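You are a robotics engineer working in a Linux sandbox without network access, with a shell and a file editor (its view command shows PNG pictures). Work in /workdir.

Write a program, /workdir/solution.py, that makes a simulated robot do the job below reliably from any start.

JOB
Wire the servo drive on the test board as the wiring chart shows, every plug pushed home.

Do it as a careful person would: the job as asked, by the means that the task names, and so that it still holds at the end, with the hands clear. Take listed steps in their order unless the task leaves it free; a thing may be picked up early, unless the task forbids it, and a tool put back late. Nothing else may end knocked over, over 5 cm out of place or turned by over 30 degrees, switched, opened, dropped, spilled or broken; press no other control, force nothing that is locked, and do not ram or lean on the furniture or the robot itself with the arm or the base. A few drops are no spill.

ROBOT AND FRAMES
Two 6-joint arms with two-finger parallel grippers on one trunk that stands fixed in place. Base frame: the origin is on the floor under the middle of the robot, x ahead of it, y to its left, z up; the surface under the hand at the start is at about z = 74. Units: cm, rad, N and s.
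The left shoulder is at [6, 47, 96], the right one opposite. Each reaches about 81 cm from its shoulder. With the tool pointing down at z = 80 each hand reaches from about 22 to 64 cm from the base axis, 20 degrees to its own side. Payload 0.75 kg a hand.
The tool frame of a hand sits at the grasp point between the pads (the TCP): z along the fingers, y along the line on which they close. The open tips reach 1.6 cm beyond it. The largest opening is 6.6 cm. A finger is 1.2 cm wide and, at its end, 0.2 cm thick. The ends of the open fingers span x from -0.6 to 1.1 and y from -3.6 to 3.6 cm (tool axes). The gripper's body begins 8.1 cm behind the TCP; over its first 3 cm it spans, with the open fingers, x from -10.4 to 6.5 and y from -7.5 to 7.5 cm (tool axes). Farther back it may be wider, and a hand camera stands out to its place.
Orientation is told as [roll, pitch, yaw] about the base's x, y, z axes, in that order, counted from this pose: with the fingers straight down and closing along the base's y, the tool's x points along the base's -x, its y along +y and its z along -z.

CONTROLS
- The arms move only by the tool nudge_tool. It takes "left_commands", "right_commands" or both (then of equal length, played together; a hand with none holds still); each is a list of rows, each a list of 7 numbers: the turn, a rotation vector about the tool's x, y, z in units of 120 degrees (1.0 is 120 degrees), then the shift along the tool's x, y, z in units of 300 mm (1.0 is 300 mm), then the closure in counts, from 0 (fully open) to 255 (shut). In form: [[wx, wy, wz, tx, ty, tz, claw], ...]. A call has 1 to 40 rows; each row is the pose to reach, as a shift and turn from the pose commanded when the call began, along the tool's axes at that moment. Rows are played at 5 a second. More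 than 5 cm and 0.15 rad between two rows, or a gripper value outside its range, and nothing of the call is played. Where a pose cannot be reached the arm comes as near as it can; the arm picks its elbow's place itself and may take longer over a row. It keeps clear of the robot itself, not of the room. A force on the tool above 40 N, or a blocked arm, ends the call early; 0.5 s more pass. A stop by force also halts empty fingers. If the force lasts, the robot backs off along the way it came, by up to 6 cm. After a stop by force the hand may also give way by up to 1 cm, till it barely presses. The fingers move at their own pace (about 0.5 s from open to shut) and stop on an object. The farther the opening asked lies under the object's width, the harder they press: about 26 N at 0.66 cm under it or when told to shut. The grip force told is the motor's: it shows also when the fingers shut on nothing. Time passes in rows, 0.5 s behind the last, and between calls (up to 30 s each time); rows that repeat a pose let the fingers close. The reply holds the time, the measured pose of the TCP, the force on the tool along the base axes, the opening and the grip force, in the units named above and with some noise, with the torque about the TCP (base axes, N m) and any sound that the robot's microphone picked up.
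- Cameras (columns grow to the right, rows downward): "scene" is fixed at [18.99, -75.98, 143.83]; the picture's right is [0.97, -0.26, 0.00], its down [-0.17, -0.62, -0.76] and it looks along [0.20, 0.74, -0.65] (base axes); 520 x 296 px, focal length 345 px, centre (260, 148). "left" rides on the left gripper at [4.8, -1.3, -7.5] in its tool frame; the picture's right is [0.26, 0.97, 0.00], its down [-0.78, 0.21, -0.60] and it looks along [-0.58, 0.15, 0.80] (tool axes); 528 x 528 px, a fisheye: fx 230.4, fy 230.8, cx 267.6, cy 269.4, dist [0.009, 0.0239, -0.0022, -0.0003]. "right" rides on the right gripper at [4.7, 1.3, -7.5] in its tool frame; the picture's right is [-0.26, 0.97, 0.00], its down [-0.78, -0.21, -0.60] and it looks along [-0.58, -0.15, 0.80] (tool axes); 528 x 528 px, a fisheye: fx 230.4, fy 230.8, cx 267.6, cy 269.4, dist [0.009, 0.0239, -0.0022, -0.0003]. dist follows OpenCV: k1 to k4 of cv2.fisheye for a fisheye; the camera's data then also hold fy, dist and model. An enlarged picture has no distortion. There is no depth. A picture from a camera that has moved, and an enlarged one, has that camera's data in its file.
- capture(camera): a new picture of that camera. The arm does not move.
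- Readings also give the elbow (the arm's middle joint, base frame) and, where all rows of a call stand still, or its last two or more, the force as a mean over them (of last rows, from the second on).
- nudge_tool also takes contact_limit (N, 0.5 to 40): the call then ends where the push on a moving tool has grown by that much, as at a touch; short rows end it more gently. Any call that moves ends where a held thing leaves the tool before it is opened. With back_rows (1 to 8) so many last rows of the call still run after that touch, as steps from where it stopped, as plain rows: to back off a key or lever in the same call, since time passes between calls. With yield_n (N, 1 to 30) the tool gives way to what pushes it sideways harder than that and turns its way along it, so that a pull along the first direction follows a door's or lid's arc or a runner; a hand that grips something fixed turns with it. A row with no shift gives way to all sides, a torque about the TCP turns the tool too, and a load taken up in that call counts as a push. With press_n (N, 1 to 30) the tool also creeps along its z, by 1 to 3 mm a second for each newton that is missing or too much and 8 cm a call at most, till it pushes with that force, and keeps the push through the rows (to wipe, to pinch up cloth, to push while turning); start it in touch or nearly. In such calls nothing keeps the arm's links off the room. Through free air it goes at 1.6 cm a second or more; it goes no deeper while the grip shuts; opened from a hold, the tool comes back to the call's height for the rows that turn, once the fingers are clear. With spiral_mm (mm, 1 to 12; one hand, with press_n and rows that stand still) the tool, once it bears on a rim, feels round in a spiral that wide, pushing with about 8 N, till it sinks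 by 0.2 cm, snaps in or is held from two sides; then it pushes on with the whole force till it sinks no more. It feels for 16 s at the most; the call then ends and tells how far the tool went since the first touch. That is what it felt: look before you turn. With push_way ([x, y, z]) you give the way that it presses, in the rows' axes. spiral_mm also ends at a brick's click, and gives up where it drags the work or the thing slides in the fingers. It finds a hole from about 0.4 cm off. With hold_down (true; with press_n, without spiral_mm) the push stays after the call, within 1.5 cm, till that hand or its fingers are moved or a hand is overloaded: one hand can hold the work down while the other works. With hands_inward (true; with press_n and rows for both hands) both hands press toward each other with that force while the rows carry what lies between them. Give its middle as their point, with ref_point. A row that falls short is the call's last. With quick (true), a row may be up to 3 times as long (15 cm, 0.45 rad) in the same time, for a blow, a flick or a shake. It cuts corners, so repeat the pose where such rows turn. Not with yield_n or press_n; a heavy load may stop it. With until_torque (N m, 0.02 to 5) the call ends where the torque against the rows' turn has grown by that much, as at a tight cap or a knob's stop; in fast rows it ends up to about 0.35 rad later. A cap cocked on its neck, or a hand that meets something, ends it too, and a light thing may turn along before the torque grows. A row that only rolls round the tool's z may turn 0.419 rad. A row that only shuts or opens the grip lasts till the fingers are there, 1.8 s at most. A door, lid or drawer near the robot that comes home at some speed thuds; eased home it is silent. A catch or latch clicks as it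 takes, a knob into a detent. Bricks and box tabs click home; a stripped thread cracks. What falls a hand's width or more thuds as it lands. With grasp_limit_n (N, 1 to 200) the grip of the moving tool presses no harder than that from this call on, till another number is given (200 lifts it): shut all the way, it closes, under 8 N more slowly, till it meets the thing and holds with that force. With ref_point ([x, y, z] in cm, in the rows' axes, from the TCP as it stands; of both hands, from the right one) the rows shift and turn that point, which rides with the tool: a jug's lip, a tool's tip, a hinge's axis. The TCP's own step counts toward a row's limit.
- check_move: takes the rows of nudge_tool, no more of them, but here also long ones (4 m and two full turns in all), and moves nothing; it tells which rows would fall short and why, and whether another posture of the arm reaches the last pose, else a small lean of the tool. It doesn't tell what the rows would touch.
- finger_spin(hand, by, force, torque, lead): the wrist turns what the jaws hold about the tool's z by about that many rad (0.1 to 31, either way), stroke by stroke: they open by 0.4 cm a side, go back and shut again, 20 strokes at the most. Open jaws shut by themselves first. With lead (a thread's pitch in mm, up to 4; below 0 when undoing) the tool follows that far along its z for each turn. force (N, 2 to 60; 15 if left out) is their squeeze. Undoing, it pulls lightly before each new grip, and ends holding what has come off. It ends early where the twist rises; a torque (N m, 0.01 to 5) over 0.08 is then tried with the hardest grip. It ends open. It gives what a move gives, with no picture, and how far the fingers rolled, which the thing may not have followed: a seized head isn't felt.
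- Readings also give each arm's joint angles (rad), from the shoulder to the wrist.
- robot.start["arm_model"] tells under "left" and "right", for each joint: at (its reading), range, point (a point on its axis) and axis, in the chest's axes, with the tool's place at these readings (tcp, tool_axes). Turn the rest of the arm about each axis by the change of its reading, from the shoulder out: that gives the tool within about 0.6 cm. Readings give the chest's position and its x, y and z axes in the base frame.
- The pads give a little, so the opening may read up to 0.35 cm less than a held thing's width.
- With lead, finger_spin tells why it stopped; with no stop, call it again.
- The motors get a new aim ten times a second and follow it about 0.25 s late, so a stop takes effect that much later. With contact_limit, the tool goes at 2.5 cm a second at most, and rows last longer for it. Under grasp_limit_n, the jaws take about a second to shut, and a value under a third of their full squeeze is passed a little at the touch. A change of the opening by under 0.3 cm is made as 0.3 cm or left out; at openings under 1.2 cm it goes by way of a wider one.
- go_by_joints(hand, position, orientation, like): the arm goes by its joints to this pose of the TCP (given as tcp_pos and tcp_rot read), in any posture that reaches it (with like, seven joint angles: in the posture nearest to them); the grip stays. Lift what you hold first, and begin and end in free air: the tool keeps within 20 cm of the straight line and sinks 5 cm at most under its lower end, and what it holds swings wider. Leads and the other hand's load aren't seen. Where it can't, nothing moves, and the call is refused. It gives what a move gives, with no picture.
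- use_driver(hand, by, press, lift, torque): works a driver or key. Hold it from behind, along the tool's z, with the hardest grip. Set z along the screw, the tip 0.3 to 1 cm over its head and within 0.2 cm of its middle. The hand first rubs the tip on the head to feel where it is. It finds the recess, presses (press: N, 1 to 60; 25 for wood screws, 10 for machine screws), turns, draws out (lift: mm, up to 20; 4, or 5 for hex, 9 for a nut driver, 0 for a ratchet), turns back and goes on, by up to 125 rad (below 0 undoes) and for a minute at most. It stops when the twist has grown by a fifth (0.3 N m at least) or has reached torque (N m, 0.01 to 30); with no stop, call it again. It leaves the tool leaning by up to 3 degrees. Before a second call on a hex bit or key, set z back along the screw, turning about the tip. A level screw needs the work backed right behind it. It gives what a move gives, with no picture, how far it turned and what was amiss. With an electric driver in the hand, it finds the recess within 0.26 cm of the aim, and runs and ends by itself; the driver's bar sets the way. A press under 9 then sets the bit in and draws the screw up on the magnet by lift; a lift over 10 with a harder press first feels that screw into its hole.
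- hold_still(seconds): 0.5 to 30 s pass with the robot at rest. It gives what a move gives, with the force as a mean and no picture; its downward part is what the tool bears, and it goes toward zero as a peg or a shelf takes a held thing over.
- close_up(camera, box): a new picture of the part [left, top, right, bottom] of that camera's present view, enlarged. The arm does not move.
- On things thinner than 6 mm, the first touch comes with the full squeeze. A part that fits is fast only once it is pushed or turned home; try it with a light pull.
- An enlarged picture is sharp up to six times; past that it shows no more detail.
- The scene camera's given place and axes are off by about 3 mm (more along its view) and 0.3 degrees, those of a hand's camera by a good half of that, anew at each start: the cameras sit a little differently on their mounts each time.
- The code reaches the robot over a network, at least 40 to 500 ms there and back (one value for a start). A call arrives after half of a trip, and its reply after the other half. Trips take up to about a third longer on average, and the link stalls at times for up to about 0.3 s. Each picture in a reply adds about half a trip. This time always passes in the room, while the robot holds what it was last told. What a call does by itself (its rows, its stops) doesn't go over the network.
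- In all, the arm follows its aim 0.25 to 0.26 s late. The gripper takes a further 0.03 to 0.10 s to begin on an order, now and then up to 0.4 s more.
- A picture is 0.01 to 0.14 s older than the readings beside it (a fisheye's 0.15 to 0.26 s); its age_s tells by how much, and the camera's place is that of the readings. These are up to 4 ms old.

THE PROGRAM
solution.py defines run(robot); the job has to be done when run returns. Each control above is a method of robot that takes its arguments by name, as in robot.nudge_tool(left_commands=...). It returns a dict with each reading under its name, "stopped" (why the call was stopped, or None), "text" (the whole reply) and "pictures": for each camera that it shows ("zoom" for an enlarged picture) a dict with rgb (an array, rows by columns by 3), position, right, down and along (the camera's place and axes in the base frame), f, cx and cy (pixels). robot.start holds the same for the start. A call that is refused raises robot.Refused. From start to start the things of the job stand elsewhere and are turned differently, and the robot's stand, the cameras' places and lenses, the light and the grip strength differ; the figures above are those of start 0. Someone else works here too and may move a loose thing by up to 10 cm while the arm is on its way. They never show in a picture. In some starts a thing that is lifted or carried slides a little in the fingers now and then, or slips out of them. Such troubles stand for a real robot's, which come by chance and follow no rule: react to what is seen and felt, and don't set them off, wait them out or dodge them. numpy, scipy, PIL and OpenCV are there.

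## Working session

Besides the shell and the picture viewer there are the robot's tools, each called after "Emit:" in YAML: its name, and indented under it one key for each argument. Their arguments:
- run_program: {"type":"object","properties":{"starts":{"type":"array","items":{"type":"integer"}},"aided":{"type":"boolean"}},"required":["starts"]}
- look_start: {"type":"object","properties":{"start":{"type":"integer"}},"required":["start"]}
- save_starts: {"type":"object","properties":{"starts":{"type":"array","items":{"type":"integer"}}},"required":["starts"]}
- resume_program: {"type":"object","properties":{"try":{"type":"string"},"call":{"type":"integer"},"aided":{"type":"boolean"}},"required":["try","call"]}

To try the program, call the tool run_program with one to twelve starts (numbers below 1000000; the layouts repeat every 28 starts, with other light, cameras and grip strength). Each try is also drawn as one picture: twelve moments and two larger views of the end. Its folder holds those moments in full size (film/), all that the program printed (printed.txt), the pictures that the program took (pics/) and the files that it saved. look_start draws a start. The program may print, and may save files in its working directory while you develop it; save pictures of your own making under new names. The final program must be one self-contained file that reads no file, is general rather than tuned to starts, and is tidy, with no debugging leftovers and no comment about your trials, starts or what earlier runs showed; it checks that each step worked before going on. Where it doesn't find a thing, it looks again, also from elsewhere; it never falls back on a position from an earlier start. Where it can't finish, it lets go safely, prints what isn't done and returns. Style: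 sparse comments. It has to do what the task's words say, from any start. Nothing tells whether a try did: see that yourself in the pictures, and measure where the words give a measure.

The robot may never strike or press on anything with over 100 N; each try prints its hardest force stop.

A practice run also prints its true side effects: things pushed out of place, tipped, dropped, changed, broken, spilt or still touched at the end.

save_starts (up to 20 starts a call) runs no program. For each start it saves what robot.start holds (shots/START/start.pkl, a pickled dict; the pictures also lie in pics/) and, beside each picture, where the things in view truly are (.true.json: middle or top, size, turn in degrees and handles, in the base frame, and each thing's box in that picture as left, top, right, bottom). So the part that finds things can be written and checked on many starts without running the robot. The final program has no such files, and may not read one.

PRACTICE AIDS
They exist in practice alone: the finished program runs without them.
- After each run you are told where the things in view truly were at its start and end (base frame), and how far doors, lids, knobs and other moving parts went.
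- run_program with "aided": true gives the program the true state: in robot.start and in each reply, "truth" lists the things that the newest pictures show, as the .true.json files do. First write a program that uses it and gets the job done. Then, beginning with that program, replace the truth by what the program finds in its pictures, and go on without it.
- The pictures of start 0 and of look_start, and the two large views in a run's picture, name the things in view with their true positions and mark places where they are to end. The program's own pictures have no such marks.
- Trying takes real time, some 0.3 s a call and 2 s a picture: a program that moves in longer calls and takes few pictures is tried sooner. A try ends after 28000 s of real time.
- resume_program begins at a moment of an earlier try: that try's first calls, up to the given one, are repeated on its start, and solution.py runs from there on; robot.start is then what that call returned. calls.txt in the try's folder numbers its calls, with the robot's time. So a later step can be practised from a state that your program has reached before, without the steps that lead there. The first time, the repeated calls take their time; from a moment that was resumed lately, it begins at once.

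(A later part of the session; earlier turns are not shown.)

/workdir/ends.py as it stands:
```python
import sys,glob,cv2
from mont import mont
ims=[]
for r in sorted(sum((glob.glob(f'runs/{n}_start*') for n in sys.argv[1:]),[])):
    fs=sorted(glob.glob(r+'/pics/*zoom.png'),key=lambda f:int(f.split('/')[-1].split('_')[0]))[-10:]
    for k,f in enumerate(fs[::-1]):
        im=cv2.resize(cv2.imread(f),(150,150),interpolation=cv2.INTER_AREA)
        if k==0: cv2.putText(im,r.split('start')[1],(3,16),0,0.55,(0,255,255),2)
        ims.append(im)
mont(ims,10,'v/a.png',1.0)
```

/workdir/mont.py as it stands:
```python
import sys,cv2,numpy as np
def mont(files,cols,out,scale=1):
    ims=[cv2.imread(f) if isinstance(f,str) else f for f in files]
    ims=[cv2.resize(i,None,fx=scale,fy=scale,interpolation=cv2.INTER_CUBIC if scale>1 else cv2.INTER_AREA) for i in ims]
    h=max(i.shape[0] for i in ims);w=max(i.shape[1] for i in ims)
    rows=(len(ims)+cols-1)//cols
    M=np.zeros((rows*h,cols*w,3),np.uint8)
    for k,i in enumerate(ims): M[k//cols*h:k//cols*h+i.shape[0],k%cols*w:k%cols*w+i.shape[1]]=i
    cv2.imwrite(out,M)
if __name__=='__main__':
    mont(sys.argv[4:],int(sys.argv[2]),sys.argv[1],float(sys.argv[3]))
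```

View /workdir/v/a.png

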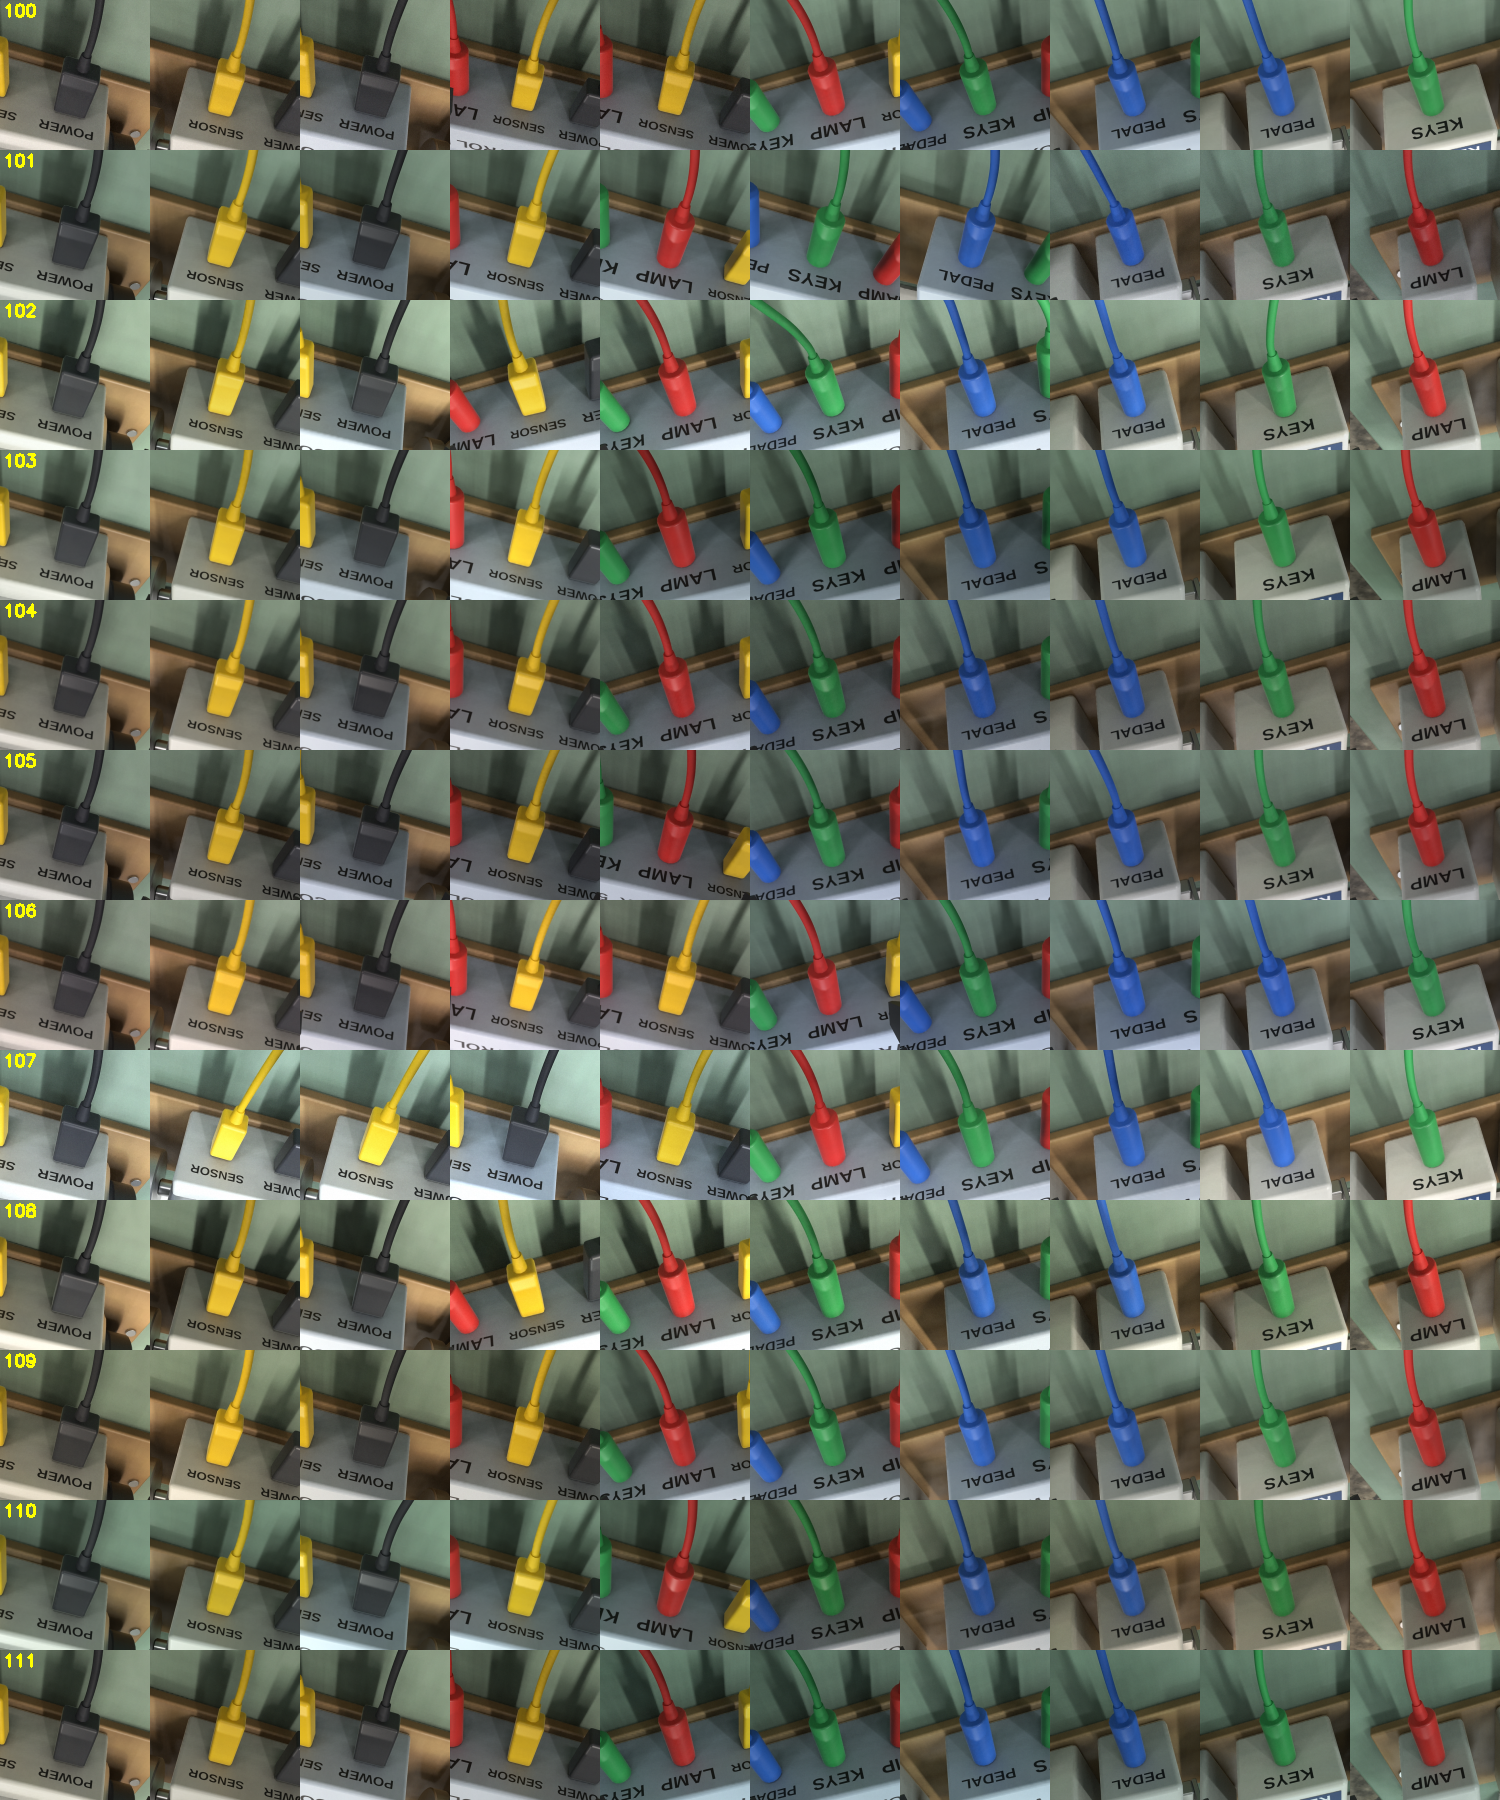

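View /workdir/runs/029_start107/film.png

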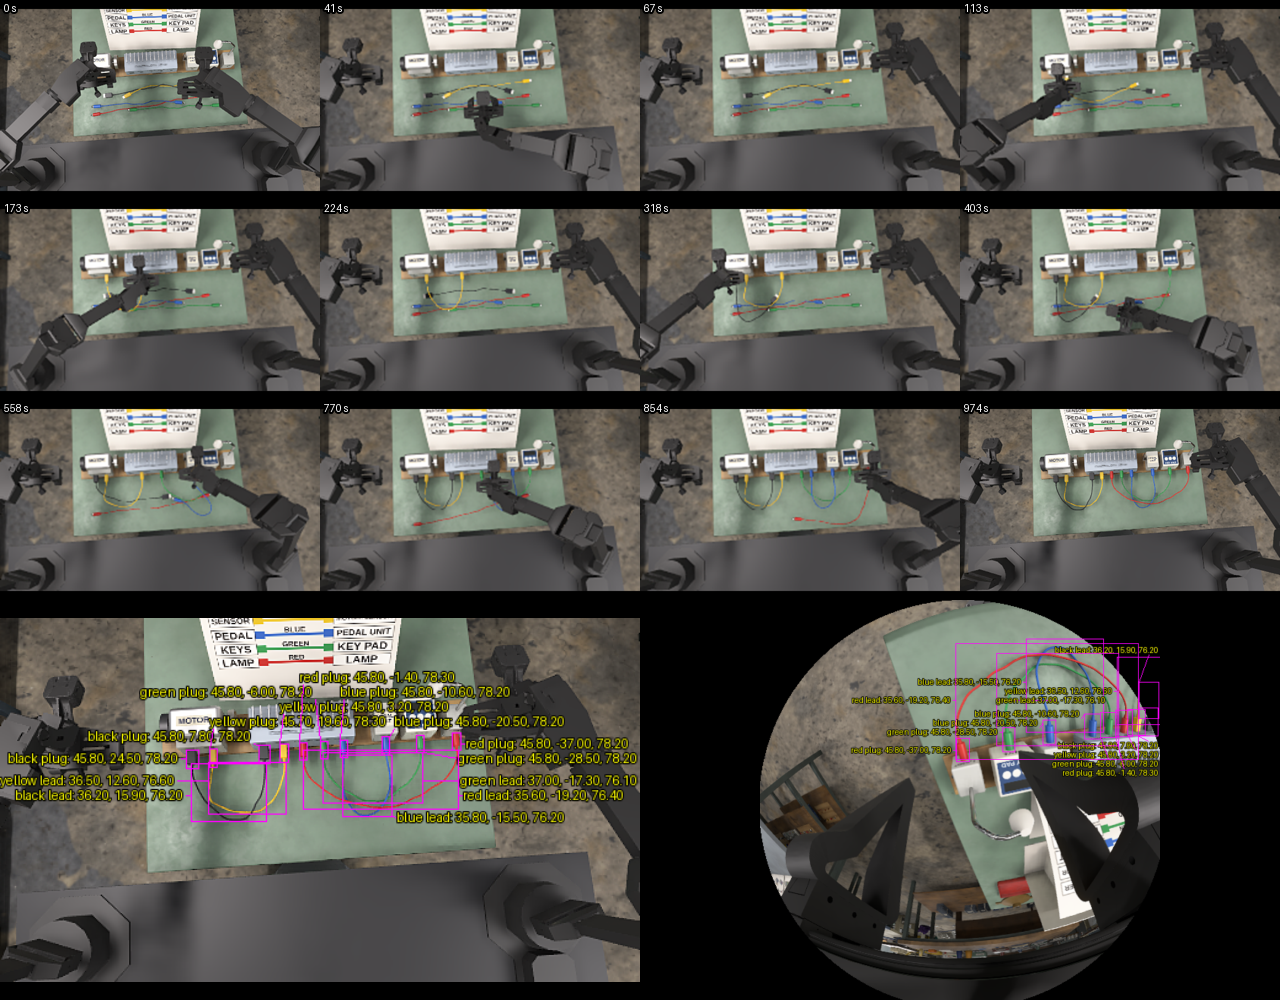

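Emit:
run_program:
  starts: [112,113,114,115,116,117,118,119,120,121,122,123]

```text
start 112: the program ran to its end; ended at 666 s after 457 calls; force stops 0; side effects: none; picture: runs/030_start112/film.png
truly, at the start (base frame, cm): black lead middle [46.7, -7.6, 74.3]; black plug middle [45.5, 11.6, 74.7], turned 3.0 degrees; black plug middle [47.8, -26.9, 74.7], turned -177.0 degrees; yellow lead middle [39.9, -17.6, 74.3]; yellow plug middle [39.5, 1.7, 74.7], turned 1.0 degrees; yellow plug middle [40.0, -36.9, 74.7], turned -179.0 degrees; blue lead middle [35.7, -4.4, 74.4]; blue plug middle [35.0, 14.7, 74.8], turned 7.0 degrees; blue plug middle [31.0, -22.8, 74.8], turned 156.0 degrees; green lead middle [33.9, -15.6, 74.4]; green plug middle [35.5, 3.9, 74.8], turned -5.0 degrees; green plug middle [32.0, -35.1, 74.8], turned 175.0 degrees; red lead middle [30.6, 0.2, 74.3]; red plug middle [32.4, 26.3, 74.8], turned -4.0 degrees; red plug middle [28.5, -25.9, 74.8], turned 177.0 degrees; wiring chart middle [75.0, -1.7, 87.3], turned -89.0 degrees
truly, at the end (base frame, cm): black lead middle [41.2, 10.9, 76.1]; black plug middle [50.8, 19.5, 78.2], turned -90.0 degrees; black plug middle [50.8, 2.8, 78.2], turned -90.0 degrees; yellow lead middle [41.1, 6.2, 76.3]; yellow plug middle [50.8, 14.5, 78.2], turned -90.0 degrees; yellow plug middle [50.8, -1.8, 78.2], turned -90.0 degrees; blue lead middle [40.6, -20.6, 76.2]; blue plug middle [50.8, -15.6, 78.2], turned -90.0 degrees; blue plug middle [50.8, -25.5, 78.2], turned -90.0 degrees; green lead middle [41.8, -22.2, 76.9]; green plug middle [50.8, -11.0, 78.2], turned -91.0 degrees; green plug middle [50.8, -33.5, 78.2], turned -91.0 degrees; red lead middle [40.5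, -24.2, 76.3]; red plug middle [50.8, -6.4, 78.2], turned -90.0 degrees; red plug middle [50.7, -42.0, 78.2], turned -91.0 degrees

start 113: the program ran to its end; ended at 1030 s after 662 calls; force stops 0; side effects: none; picture: runs/030_start113/film.png
truly, at the start (base frame, cm): black lead middle [44.8, 6.4, 74.3]; black plug middle [42.8, 25.6, 74.7], turned 6.0 degrees; black plug middle [46.7, -12.8, 74.7], turned -174.0 degrees; yellow lead middle [36.1, -6.5, 74.3]; yellow plug middle [32.2, 12.4, 74.7], turned 12.0 degrees; yellow plug middle [40.0, -25.4, 74.7], turned -166.0 degrees; blue lead middle [39.4, 16.8, 74.4]; blue plug middle [39.0, 36.1, 74.8], turned -1.0 degrees; blue plug middle [40.2, -2.6, 74.8], turned -174.0 degrees; green lead middle [40.9, 2.9, 74.5]; green plug middle [36.2, 21.7, 74.8], turned 5.0 degrees; green plug middle [50.0, -14.2, 74.9], turned -146.0 degrees; red lead middle [28.4, 11.2, 74.3]; red plug middle [28.9, 37.4, 74.8], turned -1.0 degrees; red plug middle [27.6, -14.9, 74.8], turned 179.0 degrees; wiring chart middle [74.5, 4.7, 87.3], turned -92.0 degrees
truly, at the end (base frame, cm): black lead middle [41.1, 20.9, 76.4]; black plug middle [50.8, 29.5, 78.2], turned -90.0 degrees; black plug middle [50.8, 12.8, 78.2], turned -90.0 degrees; yellow lead middle [41.2, 15.6, 76.2]; yellow plug middle [50.8, 24.5, 78.2], turned -90.0 degrees; yellow plug middle [50.7, 8.2, 78.1], turned -90.0 degrees; blue lead middle [40.6, -10.6, 76.1]; blue plug middle [50.8, -5.6, 78.2], turned -91.0 degrees; blue plug middle [50.8, -15.5, 78.2], turned -90.0 degrees; green lead middle [42.2, -13.4, 76.8]; green plug middle [50.8, -1.0, 78.2], turned -90.0 degrees; green plug middle [50.8, -23.5, 78.2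], turned -91.0 degrees; red lead middle [40.7, -14.2, 75.8]; red plug middle [50.8, 3.6, 78.2], turned -90.0 degrees; red plug middle [50.8, -32.0, 78.2], turned -90.0 degrees

start 114: the program ran to its end; ended at 932 s after 499 calls; force stops 0; side effects: none; picture: runs/030_start114/film.png
truly, at the start (base frame, cm): black lead middle [34.9, -0.9, 74.3]; black plug middle [36.9, 18.2, 74.7], turned -6.0 degrees; black plug middle [32.7, -20.1, 74.7], turned 174.0 degrees; yellow lead middle [34.9, -10.1, 74.4]; yellow plug middle [35.0, 9.2, 74.7], turned -2.0 degrees; yellow plug middle [34.8, -29.4, 74.7], turned 180.0 degrees; blue lead middle [33.1, 12.3, 74.4]; blue plug middle [33.1, 31.6, 74.8], turned 0.0 degrees; blue plug middle [32.9, -7.1, 74.8], turned 180.0 degrees; green lead middle [28.2, -9.6, 74.4]; green plug middle [30.7, 9.8, 74.8], turned -8.0 degrees; green plug middle [25.4, -29.0, 74.8], turned 172.0 degrees; red lead middle [26.0, 4.0, 74.3]; red plug middle [27.1, 30.1, 74.8], turned -3.0 degrees; red plug middle [24.5, -22.1, 74.8], turned 177.0 degrees; wiring chart middle [69.4, -3.9, 87.3], turned -89.0 degrees
truly, at the end (base frame, cm): black lead middle [36.2, 16.4, 76.2]; black plug middle [45.8, 24.5, 78.2], turned -90.0 degrees; black plug middle [45.8, 7.8, 78.2], turned -90.0 degrees; yellow lead middle [37.9, 13.9, 76.6]; yellow plug middle [45.8, 19.5, 78.2], turned -89.0 degrees; yellow plug middle [45.8, 3.2, 78.2], turned -90.0 degrees; blue lead middle [35.6, -15.7, 76.2]; blue plug middle [45.8, -10.6, 78.2], turned -90.0 degrees; blue plug middle [45.8, -20.5, 78.2], turned -90.0 degrees; green lead middle [37.0, -17.2, 76.3]; green plug middle [45.8, -6.0, 78.2], turned -91.0 degrees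; green plug middle [45.8, -28.5, 78.2], turned -90.0 degrees; red lead middle [35.4, -19.2, 76.4]; red plug middle [45.8, -1.4, 78.2], turned -90.0 degrees; red plug middle [45.8, -37.0, 78.2], turned -91.0 degrees

start 115: the program ran to its end; ended at 770 s after 449 calls; force stops 1, the hardest at 40 N; side effects: none; picture: runs/030_start115/film.png
truly, at the start (base frame, cm): black lead middle [40.3, 9.6, 74.3]; black plug middle [38.7, 28.9, 74.7], turned 4.0 degrees; black plug middle [41.7, -9.6, 74.7], turned -176.0 degrees; yellow lead middle [32.9, -6.3, 74.3]; yellow plug middle [29.7, 12.8, 74.7], turned 9.0 degrees; yellow plug middle [36.0, -25.3, 74.7], turned -171.0 degrees; blue lead middle [39.9, -6.3, 74.4]; blue plug middle [37.7, 12.9, 74.8], turned 6.0 degrees; blue plug middle [41.8, -25.6, 74.8], turned -174.0 degrees; green lead middle [31.0, -13.6, 74.4]; green plug middle [28.7, 5.8, 74.8], turned 6.0 degrees; green plug middle [33.1, -33.1, 74.8], turned -174.0 degrees; red lead middle [26.8, 2.1, 74.3]; red plug middle [28.6, 28.2, 74.8], turned -4.0 degrees; red plug middle [24.8, -23.9, 74.8], turned 176.0 degrees; wiring chart middle [68.7, -4.0, 87.3], turned -88.0 degrees
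truly, at the end (base frame, cm): black lead middle [36.2, 15.9, 76.1]; black plug middle [45.8, 24.5, 78.2], turned -90.0 degrees; black plug middle [45.8, 7.7, 78.2], turned -88.0 degrees; yellow lead middle [36.1, 11.2, 76.3]; yellow plug middle [45.8, 19.5, 78.2], turned -90.0 degrees; yellow plug middle [45.8, 3.2, 78.2], turned -89.0 degrees; blue lead middle [35.6, -15.7, 76.2]; blue plug middle [45.8, -10.6, 78.2], turned -90.0 degrees; blue plug middle [45.8, -20.5, 78.2], turned -90.0 degrees; green lead middle [36.8, -17.2, 76.8]; green plug middle [45.8, -6.0, 78.3], turned -90.0 degrees; green plug middle [45.8, -28.5, 78.1], turned -91.0 degrees; red lead middle [35.4, -19.2, 76.4]; red plug middle [45.8, -1.4, 78.3], turned -90.0 degrees; red plug middle [45.7, -37.0, 78.2], turned -90.0 degrees

start 116: the program ran to its end; ended at 968 s after 562 calls; force stops 0; side effects: none; picture: runs/030_start116/film.png
truly, at the start (base frame, cm): black lead middle [44.3, 8.4, 74.4]; black plug middle [43.4, 27.7, 74.7], turned 4.0 degrees; black plug middle [43.0, -10.8, 74.8], turned 170.0 degrees; yellow lead middle [45.1, -10.2, 74.3]; yellow plug middle [41.3, 8.7, 74.7], turned 16.0 degrees; yellow plug middle [47.4, -29.4, 74.7], turned -173.0 degrees; blue lead middle [43.2, 16.0, 74.5]; blue plug middle [38.8, 34.8, 74.8], turned 10.0 degrees; blue plug middle [47.3, -2.9, 74.8], turned -174.0 degrees; green lead middle [35.1, -0.4, 74.4]; green plug middle [34.6, 19.1, 74.8], turned -1.0 degrees; green plug middle [36.6, -20.0, 74.8], turned -176.0 degrees; red lead middle [32.2, 12.3, 74.3]; red plug middle [32.3, 38.5, 74.8], turned 0.0 degrees; red plug middle [31.8, -13.8, 74.8], turned 179.0 degrees
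truly, at the end (base frame, cm): black lead middle [41.2, 26.2, 76.2]; black plug middle [50.8, 34.5, 78.2], turned -90.0 degrees; black plug middle [50.8, 17.8, 78.2], turned -89.0 degrees; yellow lead middle [41.2, 21.3, 76.0]; yellow plug middle [50.8, 29.5, 78.1], turned -90.0 degrees; yellow plug middle [50.8, 13.2, 78.2], turned -90.0 degrees; blue lead middle [40.6, -5.6, 76.2]; blue plug middle [50.8, -0.6, 78.2], turned -90.0 degrees; blue plug middle [50.8, -10.5, 78.2], turned -90.0 degrees; green lead middle [42.0, -7.3, 76.3]; green plug middle [50.8, 4.0, 78.2], turned -90.0 degrees; green plug middle [50.8, -18.5, 78.2], turned -91.0 degrees; red lead middle [40.5, -9.3, 76.4]; red plug middle [50.8, 8.6, 78.3], turned -89.0 degrees; red plug middle [50.8, -27.0, 78.2], turned -91.0 degrees; wiring chart middle [74.4, 5.8, 87.3], turned -91.0 degrees

start 117: the program ran to its end; ended at 681 s after 473 calls; force stops 1, the hardest at 40 N; side effects: none; picture: runs/030_start117/film.png
truly, at the start (base frame, cm): black lead middle [47.4, 7.5, 74.3]; black plug middle [48.7, 26.8, 74.7], turned -4.0 degrees; black plug middle [45.5, -11.7, 74.7], turned 174.0 degrees; yellow lead middle [48.0, -5.9, 74.3]; yellow plug middle [50.7, 13.2, 74.7], turned -14.0 degrees; yellow plug middle [46.9, -25.2, 74.7], turned 178.0 degrees; blue lead middle [37.9, 14.1, 74.4]; blue plug middle [37.7, 33.4, 74.8], turned 0.0 degrees; blue plug middle [40.7, -4.9, 74.8], turned -163.0 degrees; green lead middle [29.4, -5.3, 74.4]; green plug middle [27.9, 14.2, 74.8], turned 4.0 degrees; green plug middle [30.7, -24.8, 74.8], turned -176.0 degrees; red lead middle [35.3, 5.2, 74.3]; red plug middle [33.1, 31.3, 74.8], turned 5.0 degrees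; red plug middle [37.3, -20.9, 74.8], turned -175.0 degrees
truly, at the end (base frame, cm): black lead middle [41.1, 21.4, 76.2]; black plug middle [50.8, 29.5, 78.2], turned -90.0 degrees; black plug middle [50.8, 12.8, 78.2], turned -90.0 degrees; yellow lead middle [41.2, 16.1, 76.0]; yellow plug middle [50.8, 24.5, 78.2], turned -90.0 degrees; yellow plug middle [50.8, 8.2, 78.1], turned -90.0 degrees; blue lead middle [40.6, -10.6, 76.2]; blue plug middle [50.8, -5.6, 78.2], turned -91.0 degrees; blue plug middle [50.8, -15.5, 78.2], turned -90.0 degrees; green lead middle [41.8, -12.2, 76.9]; green plug middle [50.8, -1.0, 78.2], turned -90.0 degrees; green plug middle [50.8, -23.5, 78.2], turned -91.0 degrees; red lead middle [40.5, -14.3, 76.4]; red plug middle [50.8, 3.6, 78.2], turned -89.0 degrees; red plug middle [50.8, -32.0, 78.2], turned -90.0 degrees

start 118: the program ran to its end; ended at 851 s after 534 calls; force stops 0; side effects: none; picture: runs/030_start118/film.png
truly, at the start (base frame, cm): black lead middle [42.4, 5.3, 74.4]; black plug middle [43.9, 24.6, 74.7], turned -5.0 degrees; black plug middle [39.6, -13.7, 74.8], turned 165.0 degrees; yellow lead middle [38.0, -18.1, 74.3]; yellow plug middle [38.4, 1.2, 74.7], turned -1.0 degrees; yellow plug middle [37.4, -37.4, 74.7], turned 179.0 degrees; blue lead middle [40.7, -1.3, 74.3]; blue plug middle [38.0, 17.8, 74.8], turned 7.0 degrees; blue plug middle [43.0, -20.5, 74.8], turned -178.0 degrees; green lead middle [30.6, -21.2, 74.4]; green plug middle [29.5, -1.6, 74.8], turned 3.0 degrees; green plug middle [31.3, -40.8, 74.8], turned -177.0 degrees; red lead middle [31.0, -1.3, 74.3]; red plug middle [28.2, 24.7, 74.8], turned 6.0 degrees; red plug middle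 [33.5, -27.3, 74.8], turned -174.0 degrees; wiring chart middle [68.7, -7.0, 87.3], turned -89.0 degrees
truly, at the end (base frame, cm): black lead middle [36.2, 11.2, 76.2]; black plug middle [45.8, 19.5, 78.2], turned -90.0 degrees; black plug middle [45.8, 2.8, 78.2], turned -90.0 degrees; yellow lead middle [36.2, 6.1, 76.1]; yellow plug middle [45.8, 14.5, 78.1], turned -90.0 degrees; yellow plug middle [45.8, -1.8, 78.2], turned -90.0 degrees; blue lead middle [35.7, -21.4, 76.1]; blue plug middle [45.8, -15.6, 78.2], turned -91.0 degrees; blue plug middle [45.8, -25.5, 78.2], turned -90.0 degrees; green lead middle [36.9, -22.3, 76.7]; green plug middle [45.8, -11.0, 78.2], turned -90.0 degrees; green plug middle [45.8, -33.5, 78.2], turned -91.0 degrees; red lead middle [35.6, -24.2, 76.3]; red plug middle [45.8, -6.4, 78.2], turned -91.0 degrees; red plug middle [45.8, -42.0, 78.2], turned -91.0 degrees; wiring chart middle [68.7, -7.0, 87.3], turned -89.0 degrees

start 119: the program ran to its end; ended at 998 s after 558 calls; force stops 1, the hardest at 40 N; side effects: none; picture: runs/030_start119/film.png
truly, at the start (base frame, cm): black lead middle [37.2, 3.2, 74.5]; black plug middle [39.0, 22.3, 74.7], turned 1.0 degrees; black plug middle [33.9, -15.7, 74.7], turned 173.0 degrees; yellow lead middle [35.7, 2.2, 74.4]; yellow plug middle [30.1, 20.7, 74.7], turned 11.0 degrees; yellow plug middle [41.1, -16.2, 74.7], turned -166.0 degrees; blue lead middle [34.3, 11.5, 74.4]; blue plug middle [35.0, 30.8, 74.8], turned -2.0 degrees; blue plug middle [33.5, -7.8, 74.8], turned -177.0 degrees; green lead middle [30.0, -14.0, 74.4]; green plug middle [30.4, 5.5, 74.8], turned -2.0 degrees; green plug middle [29.4, -33.6, 74.8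], turned 178.0 degrees; red lead middle [25.8, 11.0, 74.3]; red plug middle [25.9, 37.1, 74.8], turned -1.0 degrees; red plug middle [25.3, -15.2, 74.8], turned 179.0 degrees; wiring chart middle [69.2, 6.2, 87.3], turned -88.0 degrees
truly, at the end (base frame, cm): black lead middle [38.1, 24.2, 76.3]; black plug middle [45.8, 29.5, 78.2], turned -90.0 degrees; black plug middle [45.8, 12.8, 78.3], turned -90.0 degrees; yellow lead middle [36.1, 16.3, 76.1]; yellow plug middle [45.8, 24.5, 78.2], turned -90.0 degrees; yellow plug middle [45.8, 8.2, 78.1], turned -90.0 degrees; blue lead middle [35.6, -10.7, 76.4]; blue plug middle [45.8, -5.6, 78.2], turned -90.0 degrees; blue plug middle [45.8, -15.5, 78.2], turned -90.0 degrees; green lead middle [37.0, -12.3, 76.2]; green plug middle [45.8, -1.0, 78.2], turned -90.0 degrees; green plug middle [45.8, -23.5, 78.2], turned -90.0 degrees; red lead middle [35.5, -14.3, 75.9]; red plug middle [45.8, 3.5, 78.2], turned -88.0 degrees; red plug middle [45.7, -32.0, 78.2], turned -90.0 degrees; wiring chart middle [69.2, 6.2, 87.3], turned -88.0 degrees

start 120: the program ran to its end; ended at 764 s after 432 calls; force stops 0; side effects: none; picture: runs/030_start120/film.png
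truly, at the start (base frame, cm): black lead middle [40.7, 7.0, 74.3]; black plug middle [41.8, 26.3, 74.7], turned -3.0 degrees; black plug middle [39.5, -12.3, 74.7], turned 177.0 degrees; yellow lead middle [32.9, 2.0, 74.3]; yellow plug middle [30.5, 21.2, 74.7], turned 7.0 degrees; yellow plug middle [35.3, -17.1, 74.7], turned -172.0 degrees; blue lead middle [36.3, 13.2, 74.4]; blue plug middle [37.3, 32.5, 74.8], turned -3.0 degrees; blue plug middle [35.3, -6.1, 74.8], turned 179.0 degrees; green lead middle [31.3, -7.5, 74.4]; green plug middle [30.1, 12.0, 74.8], turned 3.0 degrees; green plug middle [32.3, -27.1, 74.8], turned -177.0 degrees; red lead middle [26.4, 9.7, 74.3]; red plug middle [27.0, 35.8, 74.8], turned -2.0 degrees; red plug middle [25.6, -16.4, 74.8], turned 179.0 degrees; wiring chart middle [69.6, 1.0, 87.3], turned -89.0 degrees
truly, at the end (base frame, cm): black lead middle [36.2, 20.4, 76.4]; black plug middle [45.8, 29.5, 78.2], turned -89.0 degrees; black plug middle [45.8, 12.8, 78.2], turned -90.0 degrees; yellow lead middle [36.2, 15.9, 76.1]; yellow plug middle [45.8, 24.5, 78.2], turned -90.0 degrees; yellow plug middle [45.8, 8.1, 78.2], turned -88.0 degrees; blue lead middle [35.6, -10.7, 76.2]; blue plug middle [45.8, -5.6, 78.2], turned -90.0 degrees; blue plug middle [45.8, -15.5, 78.2], turned -90.0 degrees; green lead middle [36.9, -12.3, 76.8]; green plug middle [45.8, -1.0, 78.2], turned -91.0 degrees; green plug middle [45.8, -23.5, 78.2], turned -91.0 degrees; red lead middle [35.4, -14.2, 76.3]; red plug middle [45.8, 3.6, 78.2], turned -89.0 degrees; red plug middle [45.8, -32.0, 78.2], turned -90.0 degrees

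start 121: the program ran to its end; ended at 929 s after 612 calls; force stops 2, the hardest at 40 N; side effects: none; picture: runs/030_start121/film.png
truly, at the start (base frame, cm): black lead middle [41.2, 0.7, 74.3]; black plug middle [40.0, 20.0, 74.7], turned 2.0 degrees; black plug middle [43.8, -18.3, 74.7], turned -167.0 degrees; yellow lead middle [41.4, -21.0, 74.3]; yellow plug middle [43.8, -1.8, 74.7], turned -7.0 degrees; yellow plug middle [38.9, -40.1, 74.7], turned 173.0 degrees; blue lead middle [33.1, 3.1, 74.4]; blue plug middle [33.0, 22.5, 74.8], turned 0.0 degrees; blue plug middle [32.9, -16.2, 74.8], turned 180.0 degrees; green lead middle [28.2, -14.7, 74.4]; green plug middle [30.4, 4.8, 74.8], turned -7.0 degrees; green plug middle [25.6, -34.1, 74.8], turned 173.0 degrees; red lead middle [26.1, 0.8, 74.3]; red plug middle [29.0, 26.8, 74.8], turned -7.0 degrees; red plug middle [22.9, -25.2, 74.8], turned 173.0 degrees; wiring chart middle [69.6, -13.2, 87.3], turned -88.0 degrees
truly, at the end (base frame, cm): black lead middle [36.7, 12.0, 76.8]; black plug middle [45.8, 19.5, 78.2], turned -90.0 degrees; black plug middle [45.8, 2.8, 78.3], turned -90.0 degrees; yellow lead middle [36.5, 8.0, 76.1]; yellow plug middle [45.8, 14.5, 78.2], turned -89.0 degrees; yellow plug middle [45.8, -1.8, 78.2], turned -90.0 degrees; blue lead middle [35.6, -20.6, 76.3]; blue plug middle [45.8, -15.6, 78.3], turned -91.0 degrees; blue plug middle [45.8, -25.5, 78.2], turned -90.0 degrees; green lead middle [37.0, -22.1, 76.1]; green plug middle [45.8, -11.0, 78.2], turned -92.0 degrees; green plug middle [45.8, -33.5, 78.2], turned -90.0 degrees; red lead middle [35.8, -24.3, 75.8]; red plug middle [45.8, -6.4, 78.2], turned -90.0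 degrees; red plug middle [45.8, -42.0, 78.2], turned -90.0 degrees; wiring chart middle [69.6, -13.2, 87.3], turned -88.0 degrees

start 122: the program ran to its end; ended at 724 s after 487 calls; force stops 0; side effects: none; picture: runs/030_start122/film.png
truly, at the start (base frame, cm): black lead middle [42.8, 3.2, 74.3]; black plug middle [41.9, 22.5, 74.7], turned 3.0 degrees; black plug middle [43.6, -16.0, 74.7], turned -177.0 degrees; yellow lead middle [38.5, -16.0, 74.3]; yellow plug middle [36.1, 3.2, 74.7], turned 7.0 degrees; yellow plug middle [40.8, -35.1, 74.7], turned -173.0 degrees; blue lead middle [32.5, 6.6, 74.4]; blue plug middle [33.2, 25.9, 74.8], turned -2.0 degrees; blue plug middle [31.6, -12.8, 74.8], turned 179.0 degrees; green lead middle [28.3, -19.3, 74.4]; green plug middle [24.9, -0.3, 74.8], turned 21.0 degrees; green plug middle [27.6, -38.8, 74.8], turned 176.0 degrees; red lead middle [31.4, 1.1, 74.3]; red plug middle [29.2, 27.1, 74.8], turned 4.0 degrees; red plug middle [33.2, -25.0, 74.8], turned -175.0 degrees
truly, at the end (base frame, cm): black lead middle [36.2, 16.0, 76.1]; black plug middle [45.7, 24.5, 78.2], turned -90.0 degrees; black plug middle [45.8, 7.8, 78.1], turned -89.0 degrees; yellow lead middle [36.1, 11.1, 76.3]; yellow plug middle [45.8, 19.5, 78.2], turned -90.0 degrees; yellow plug middle [45.8, 3.2, 78.2], turned -90.0 degrees; blue lead middle [35.7, -14.4, 76.4]; blue plug middle [45.8, -10.6, 78.2], turned -91.0 degrees; blue plug middle [45.8, -20.5, 78.2], turned -90.0 degrees; green lead middle [36.8, -17.3, 76.9]; green plug middle [45.8, -6.0, 78.2], turned -90.0 degrees; green plug middle [45.8, -28.5, 78.2], turned -90.0 degrees; red lead middle [36.0, -20.3, 76.5];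 red plug middle [45.8, -1.4, 78.2], turned -90.0 degrees; red plug middle [45.8, -37.0, 78.2], turned -90.0 degrees

start 123: the program ran to its end; ended at 630 s after 428 calls; force stops 0; side effects: none; picture: runs/030_start123/film.png
truly, at the start (base frame, cm): black lead middle [45.8, 8.3, 74.3]; black plug middle [44.2, 27.6, 74.7], turned 4.0 degrees; black plug middle [47.3, -10.9, 74.7], turned -175.0 degrees; yellow lead middle [40.9, -9.8, 74.3]; yellow plug middle [43.2, 9.4, 74.7], turned -6.0 degrees; yellow plug middle [38.3, -28.9, 74.7], turned 172.0 degrees; blue lead middle [45.0, 0.1, 74.4]; blue plug middle [43.7, 19.4, 74.8], turned 4.0 degrees; blue plug middle [46.0, -19.2, 74.8], turned -177.0 degrees; green lead middle [34.5, -4.7, 74.4]; green plug middle [35.4, 14.9, 74.8], turned -3.0 degrees; green plug middle [33.3, -24.2, 74.8], turned 177.0 degrees; red lead middle [29.8, 7.7, 74.3]; red plug middle [29.6, 33.9, 74.8], turned 0.0 degrees; red plug middle [29.7, -18.4, 74.8], turned -180.0 degrees
truly, at the end (base frame, cm): black lead middle [41.2, 20.9, 76.1]; black plug middle [50.8, 29.5, 78.2], turned -90.0 degrees; black plug middle [50.8, 12.8, 78.2], turned -89.0 degrees; yellow lead middle [41.1, 16.2, 76.4]; yellow plug middle [50.8, 24.5, 78.2], turned -90.0 degrees; yellow plug middle [50.8, 8.2, 78.2], turned -90.0 degrees; blue lead middle [40.6, -10.5, 76.1]; blue plug middle [50.8, -5.6, 78.2], turned -91.0 degrees; blue plug middle [50.8, -15.5, 78.2], turned -90.0 degrees; green lead middle [41.9, -12.2, 76.7]; green plug middle [50.8, -1.0, 78.2], turned -91.0 degrees; green plug middle [50.8, -23.5, 78.2], turned -91.0 degrees; red lead middle [40.5, -14.2, 76.3]; red plug middle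 [50.8, 3.6, 78.2], turned -90.0 degrees; red plug middle [50.8, -32.0, 78.2], turned -90.0 degrees
```

Emit:
run_program:
  starts: [124,125,126,127]

```text
start 124: the program ran to its end; ended at 790 s after 551 calls; force stops 2, the hardest at 40 N; side effects: none; picture: runs/031_start124/film.png
truly, at the start (base frame, cm): black lead middle [40.8, 9.0, 74.3]; black plug middle [43.6, 28.1, 74.7], turned -9.0 degrees; black plug middle [37.9, -10.0, 74.7], turned 171.0 degrees; yellow lead middle [46.4, 4.7, 74.3]; yellow plug middle [48.8, 23.9, 74.7], turned -6.0 degrees; yellow plug middle [44.4, -14.4, 74.7], turned 173.0 degrees; blue lead middle [47.3, 19.4, 74.5]; blue plug middle [45.2, 38.6, 74.8], turned 5.0 degrees; blue plug middle [49.2, 0.2, 74.8], turned 179.0 degrees; green lead middle [37.9, -8.4, 74.7]; green plug middle [47.5, 8.0, 75.0], turned -48.0 degrees; green plug middle [35.8, -27.3, 74.8], turned -174.0 degrees; red lead middle [33.5, 16.2, 74.3]; red plug middle [36.5, 42.1, 74.8], turned -7.0 degrees; red plug middle [30.1, -9.8, 74.8], turned 173.0 degrees
truly, at the end (base frame, cm): black lead middle [41.2, 25.9, 76.2]; black plug middle [50.8, 34.5, 78.2], turned -90.0 degrees; black plug middle [50.8, 17.8, 78.2], turned -90.0 degrees; yellow lead middle [41.3, 21.9, 76.1]; yellow plug middle [50.8, 29.5, 78.2], turned -91.0 degrees; yellow plug middle [50.8, 13.2, 78.3], turned -91.0 degrees; blue lead middle [40.7, -5.7, 76.1]; blue plug middle [50.8, -0.6, 78.2], turned -90.0 degrees; blue plug middle [50.8, -10.5, 78.2], turned -90.0 degrees; green lead middle [42.0, -7.3, 76.2]; green plug middle [50.8, 4.0, 78.2], turned -89.0 degrees; green plug middle [50.8, -18.5, 78.2], turned -90.0 degrees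; red lead middle [40.5, -9.2, 76.4]; red plug middle [50.8, 8.6, 78.2], turned -90.0 degrees; red plug middle [50.8, -27.0, 78.2], turned -91.0 degrees; wiring chart middle [73.7, 13.2, 87.3], turned -89.0 degrees

start 125: the program ran to its end; ended at 827 s after 524 calls; force stops 0; side effects: none; picture: runs/031_start125/film.png
truly, at the start (base frame, cm): black lead middle [42.5, 9.9, 74.3]; black plug middle [42.6, 29.2, 74.7], turned -1.0 degrees; black plug middle [42.3, -9.3, 74.7], turned 179.0 degrees; yellow lead middle [34.5, -14.2, 74.3]; yellow plug middle [37.9, 4.8, 74.7], turned -10.0 degrees; yellow plug middle [31.1, -33.2, 74.7], turned 170.0 degrees; blue lead middle [35.7, 6.1, 74.4]; blue plug middle [37.9, 25.3, 74.8], turned -7.0 degrees; blue plug middle [33.1, -13.1, 74.8], turned 173.0 degrees; green lead middle [27.9, -17.6, 74.4]; green plug middle [30.1, 1.9, 74.8], turned -7.0 degrees; green plug middle [25.4, -37.0, 74.8], turned 173.0 degrees; red lead middle [26.1, 0.3, 74.3]; red plug middle [26.3, 26.5, 74.8], turned -1.0 degrees; red plug middle [25.6, -25.8, 74.8], turned 179.0 degrees; wiring chart middle [68.3, -8.6, 87.3], turned -90.0 degrees
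truly, at the end (base frame, cm): black lead middle [36.2, 16.2, 76.1]; black plug middle [45.8, 24.5, 78.2], turned -90.0 degrees; black plug middle [45.8, 7.8, 78.2], turned -90.0 degrees; yellow lead middle [36.4, 10.1, 76.0]; yellow plug middle [45.8, 19.5, 78.1], turned -90.0 degrees; yellow plug middle [45.8, 3.2, 78.2], turned -89.0 degrees; blue lead middle [35.6, -15.9, 76.2]; blue plug middle [45.8, -10.6, 78.2], turned -91.0 degrees; blue plug middle [45.8, -20.5, 78.2], turned -90.0 degrees; green lead middle [36.8, -17.3, 76.9]; green plug middle [45.8, -6.0, 78.2], turned -90.0 degrees; green plug middle [45.8, -28.5, 78.2], turned -91.0 degrees; red lead middle [35.5, -19.2, 76.4]; red plug middle [45.8, -1.4, 78.2], turned -91.0 degrees; red plug middle [45.8, -37.0, 78.2], turned -90.0 degrees; wiring chart middle [68.3, -8.6, 87.3], turned -90.0 degrees

start 126: the program ran to its end; ended at 668 s after 423 calls; force stops 0; side effects: none; picture: runs/031_start126/film.png
truly, at the start (base frame, cm): black lead middle [40.8, 2.2, 74.4]; black plug middle [38.0, 21.3, 74.7], turned 8.0 degrees; black plug middle [43.6, -16.9, 74.8], turned -171.0 degrees; yellow lead middle [41.6, -14.7, 74.3]; yellow plug middle [43.9, 4.5, 74.7], turned -7.0 degrees; yellow plug middle [39.1, -33.8, 74.7], turned 173.0 degrees; blue lead middle [29.8, -2.8, 74.4]; blue plug middle [27.3, 16.3, 74.8], turned 4.0 degrees; blue plug middle [32.1, -22.0, 74.8], turned -174.0 degrees; green lead middle [30.0, -10.0, 74.5]; green plug middle [32.3, 9.4, 74.8], turned -12.0 degrees; green plug middle [29.9, -29.5, 74.8], turned -178.0 degrees; red lead middle [25.3, 0.2, 74.3]; red plug middle [26.5, 26.3, 74.8], turned -3.0 degrees; red plug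 middle [23.9, -26.0, 74.8], turned 177.0 degrees; wiring chart middle [69.0, -4.0, 87.3], turned -89.0 degrees
truly, at the end (base frame, cm): black lead middle [36.2, 15.9, 76.2]; black plug middle [45.8, 24.5, 78.2], turned -90.0 degrees; black plug middle [45.8, 7.8, 78.2], turned -90.0 degrees; yellow lead middle [36.2, 11.3, 76.1]; yellow plug middle [45.8, 19.5, 78.2], turned -90.0 degrees; yellow plug middle [45.8, 3.2, 78.2], turned -90.0 degrees; blue lead middle [35.6, -15.8, 76.3]; blue plug middle [45.8, -10.6, 78.3], turned -90.0 degrees; blue plug middle [45.8, -20.5, 78.2], turned -90.0 degrees; green lead middle [37.0, -17.2, 76.3]; green plug middle [45.8, -6.0, 78.2], turned -90.0 degrees; green plug middle [45.8, -28.5, 78.2], turned -90.0 degrees; red lead middle [35.5, -19.2, 76.4]; red plug middle [45.8, -1.4, 78.2], turned -91.0 degrees; red plug middle [45.8, -37.0, 78.2], turned -90.0 degrees

start 127: the program ran to its end; ended at 742 s after 474 calls; force stops 0; side effects: none; picture: runs/031_start127/film.png
truly, at the start (base frame, cm): black lead middle [40.0, 6.9, 74.3]; black plug middle [38.3, 26.1, 74.7], turned 5.0 degrees; black plug middle [41.6, -12.3, 74.7], turned -175.0 degrees; yellow lead middle [36.9, -18.7, 74.3]; yellow plug middle [35.6, 0.6, 74.7], turned 4.0 degrees; yellow plug middle [38.0, -38.0, 74.7], turned -176.0 degrees; blue lead middle [34.1, 10.5, 74.4]; blue plug middle [33.5, 29.9, 74.8], turned 1.0 degrees; blue plug middle [35.6, -8.7, 74.8], turned -171.0 degrees; green lead middle [31.1, -17.7, 74.4]; green plug middle [29.6, 1.9, 74.8], turned 4.0 degrees; green plug middle [32.3, -37.2, 74.8], turned -176.0 degrees; red lead middle [31.1, 4.5, 74.3]; red plug middle [27.3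, 30.4, 74.8], turned 8.0 degrees; red plug middle [34.6, -21.4, 74.8], turned -172.0 degrees
truly, at the end (base frame, cm): black lead middle [36.2, 16.0, 76.2]; black plug middle [45.8, 24.5, 78.2], turned -90.0 degrees; black plug middle [45.8, 7.8, 78.2], turned -90.0 degrees; yellow lead middle [36.1, 11.1, 76.3]; yellow plug middle [45.8, 19.5, 78.2], turned -90.0 degrees; yellow plug middle [45.8, 3.2, 78.2], turned -89.0 degrees; blue lead middle [36.8, -19.2, 76.1]; blue plug middle [45.8, -10.7, 78.2], turned -89.0 degrees; blue plug middle [45.8, -20.6, 78.2], turned -87.0 degrees; green lead middle [37.6, -19.6, 76.9]; green plug middle [45.8, -6.1, 78.2], turned -88.0 degrees; green plug middle [45.8, -28.5, 78.2], turned -90.0 degrees; red lead middle [35.6, -19.0, 75.9]; red plug middle [45.8, -1.4, 78.3], turned -91.0 degrees; red plug middle [45.8, -37.0, 78.2], turned -90.0 degrees
```

```bash
cd /workdir && md5sum solution.py solution_029.py && wc -l solution.py && wc -c runs/03[01]*/printed.txt; python3 ends.py 030 031; ls -la v/a.png; grep -n "open(\|DEV\|pickle\|imwrite\|truth" solution.py | head; python3 -m py_compile solution.py && echo ok
```

```text
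8b0fe0b4f754a76f38a03d660be48e7b  solution.py
8b0fe0b4f754a76f38a03d660be48e7b  solution_029.py
1856 solution.py
0 runs/030_start112/printed.txt
0 runs/030_start113/printed.txt
0 runs/030_start114/printed.txt
0 runs/030_start115/printed.txt
0 runs/030_start116/printed.txt
0 runs/030_start117/printed.txt
0 runs/030_start118/printed.txt
0 runs/030_start119/printed.txt
0 runs/030_start120/printed.txt
0 runs/030_start121/printed.txt
0 runs/030_start122/printed.txt
0 runs/030_start123/printed.txt
0 runs/031_start124/printed.txt
0 runs/031_start125/printed.txt
0 runs/031_start126/printed.txt
0 runs/031_start127/printed.txt
0 total
-rw-r--r-- 1 agent agent 5406025 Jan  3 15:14 v/a.png
ok
```

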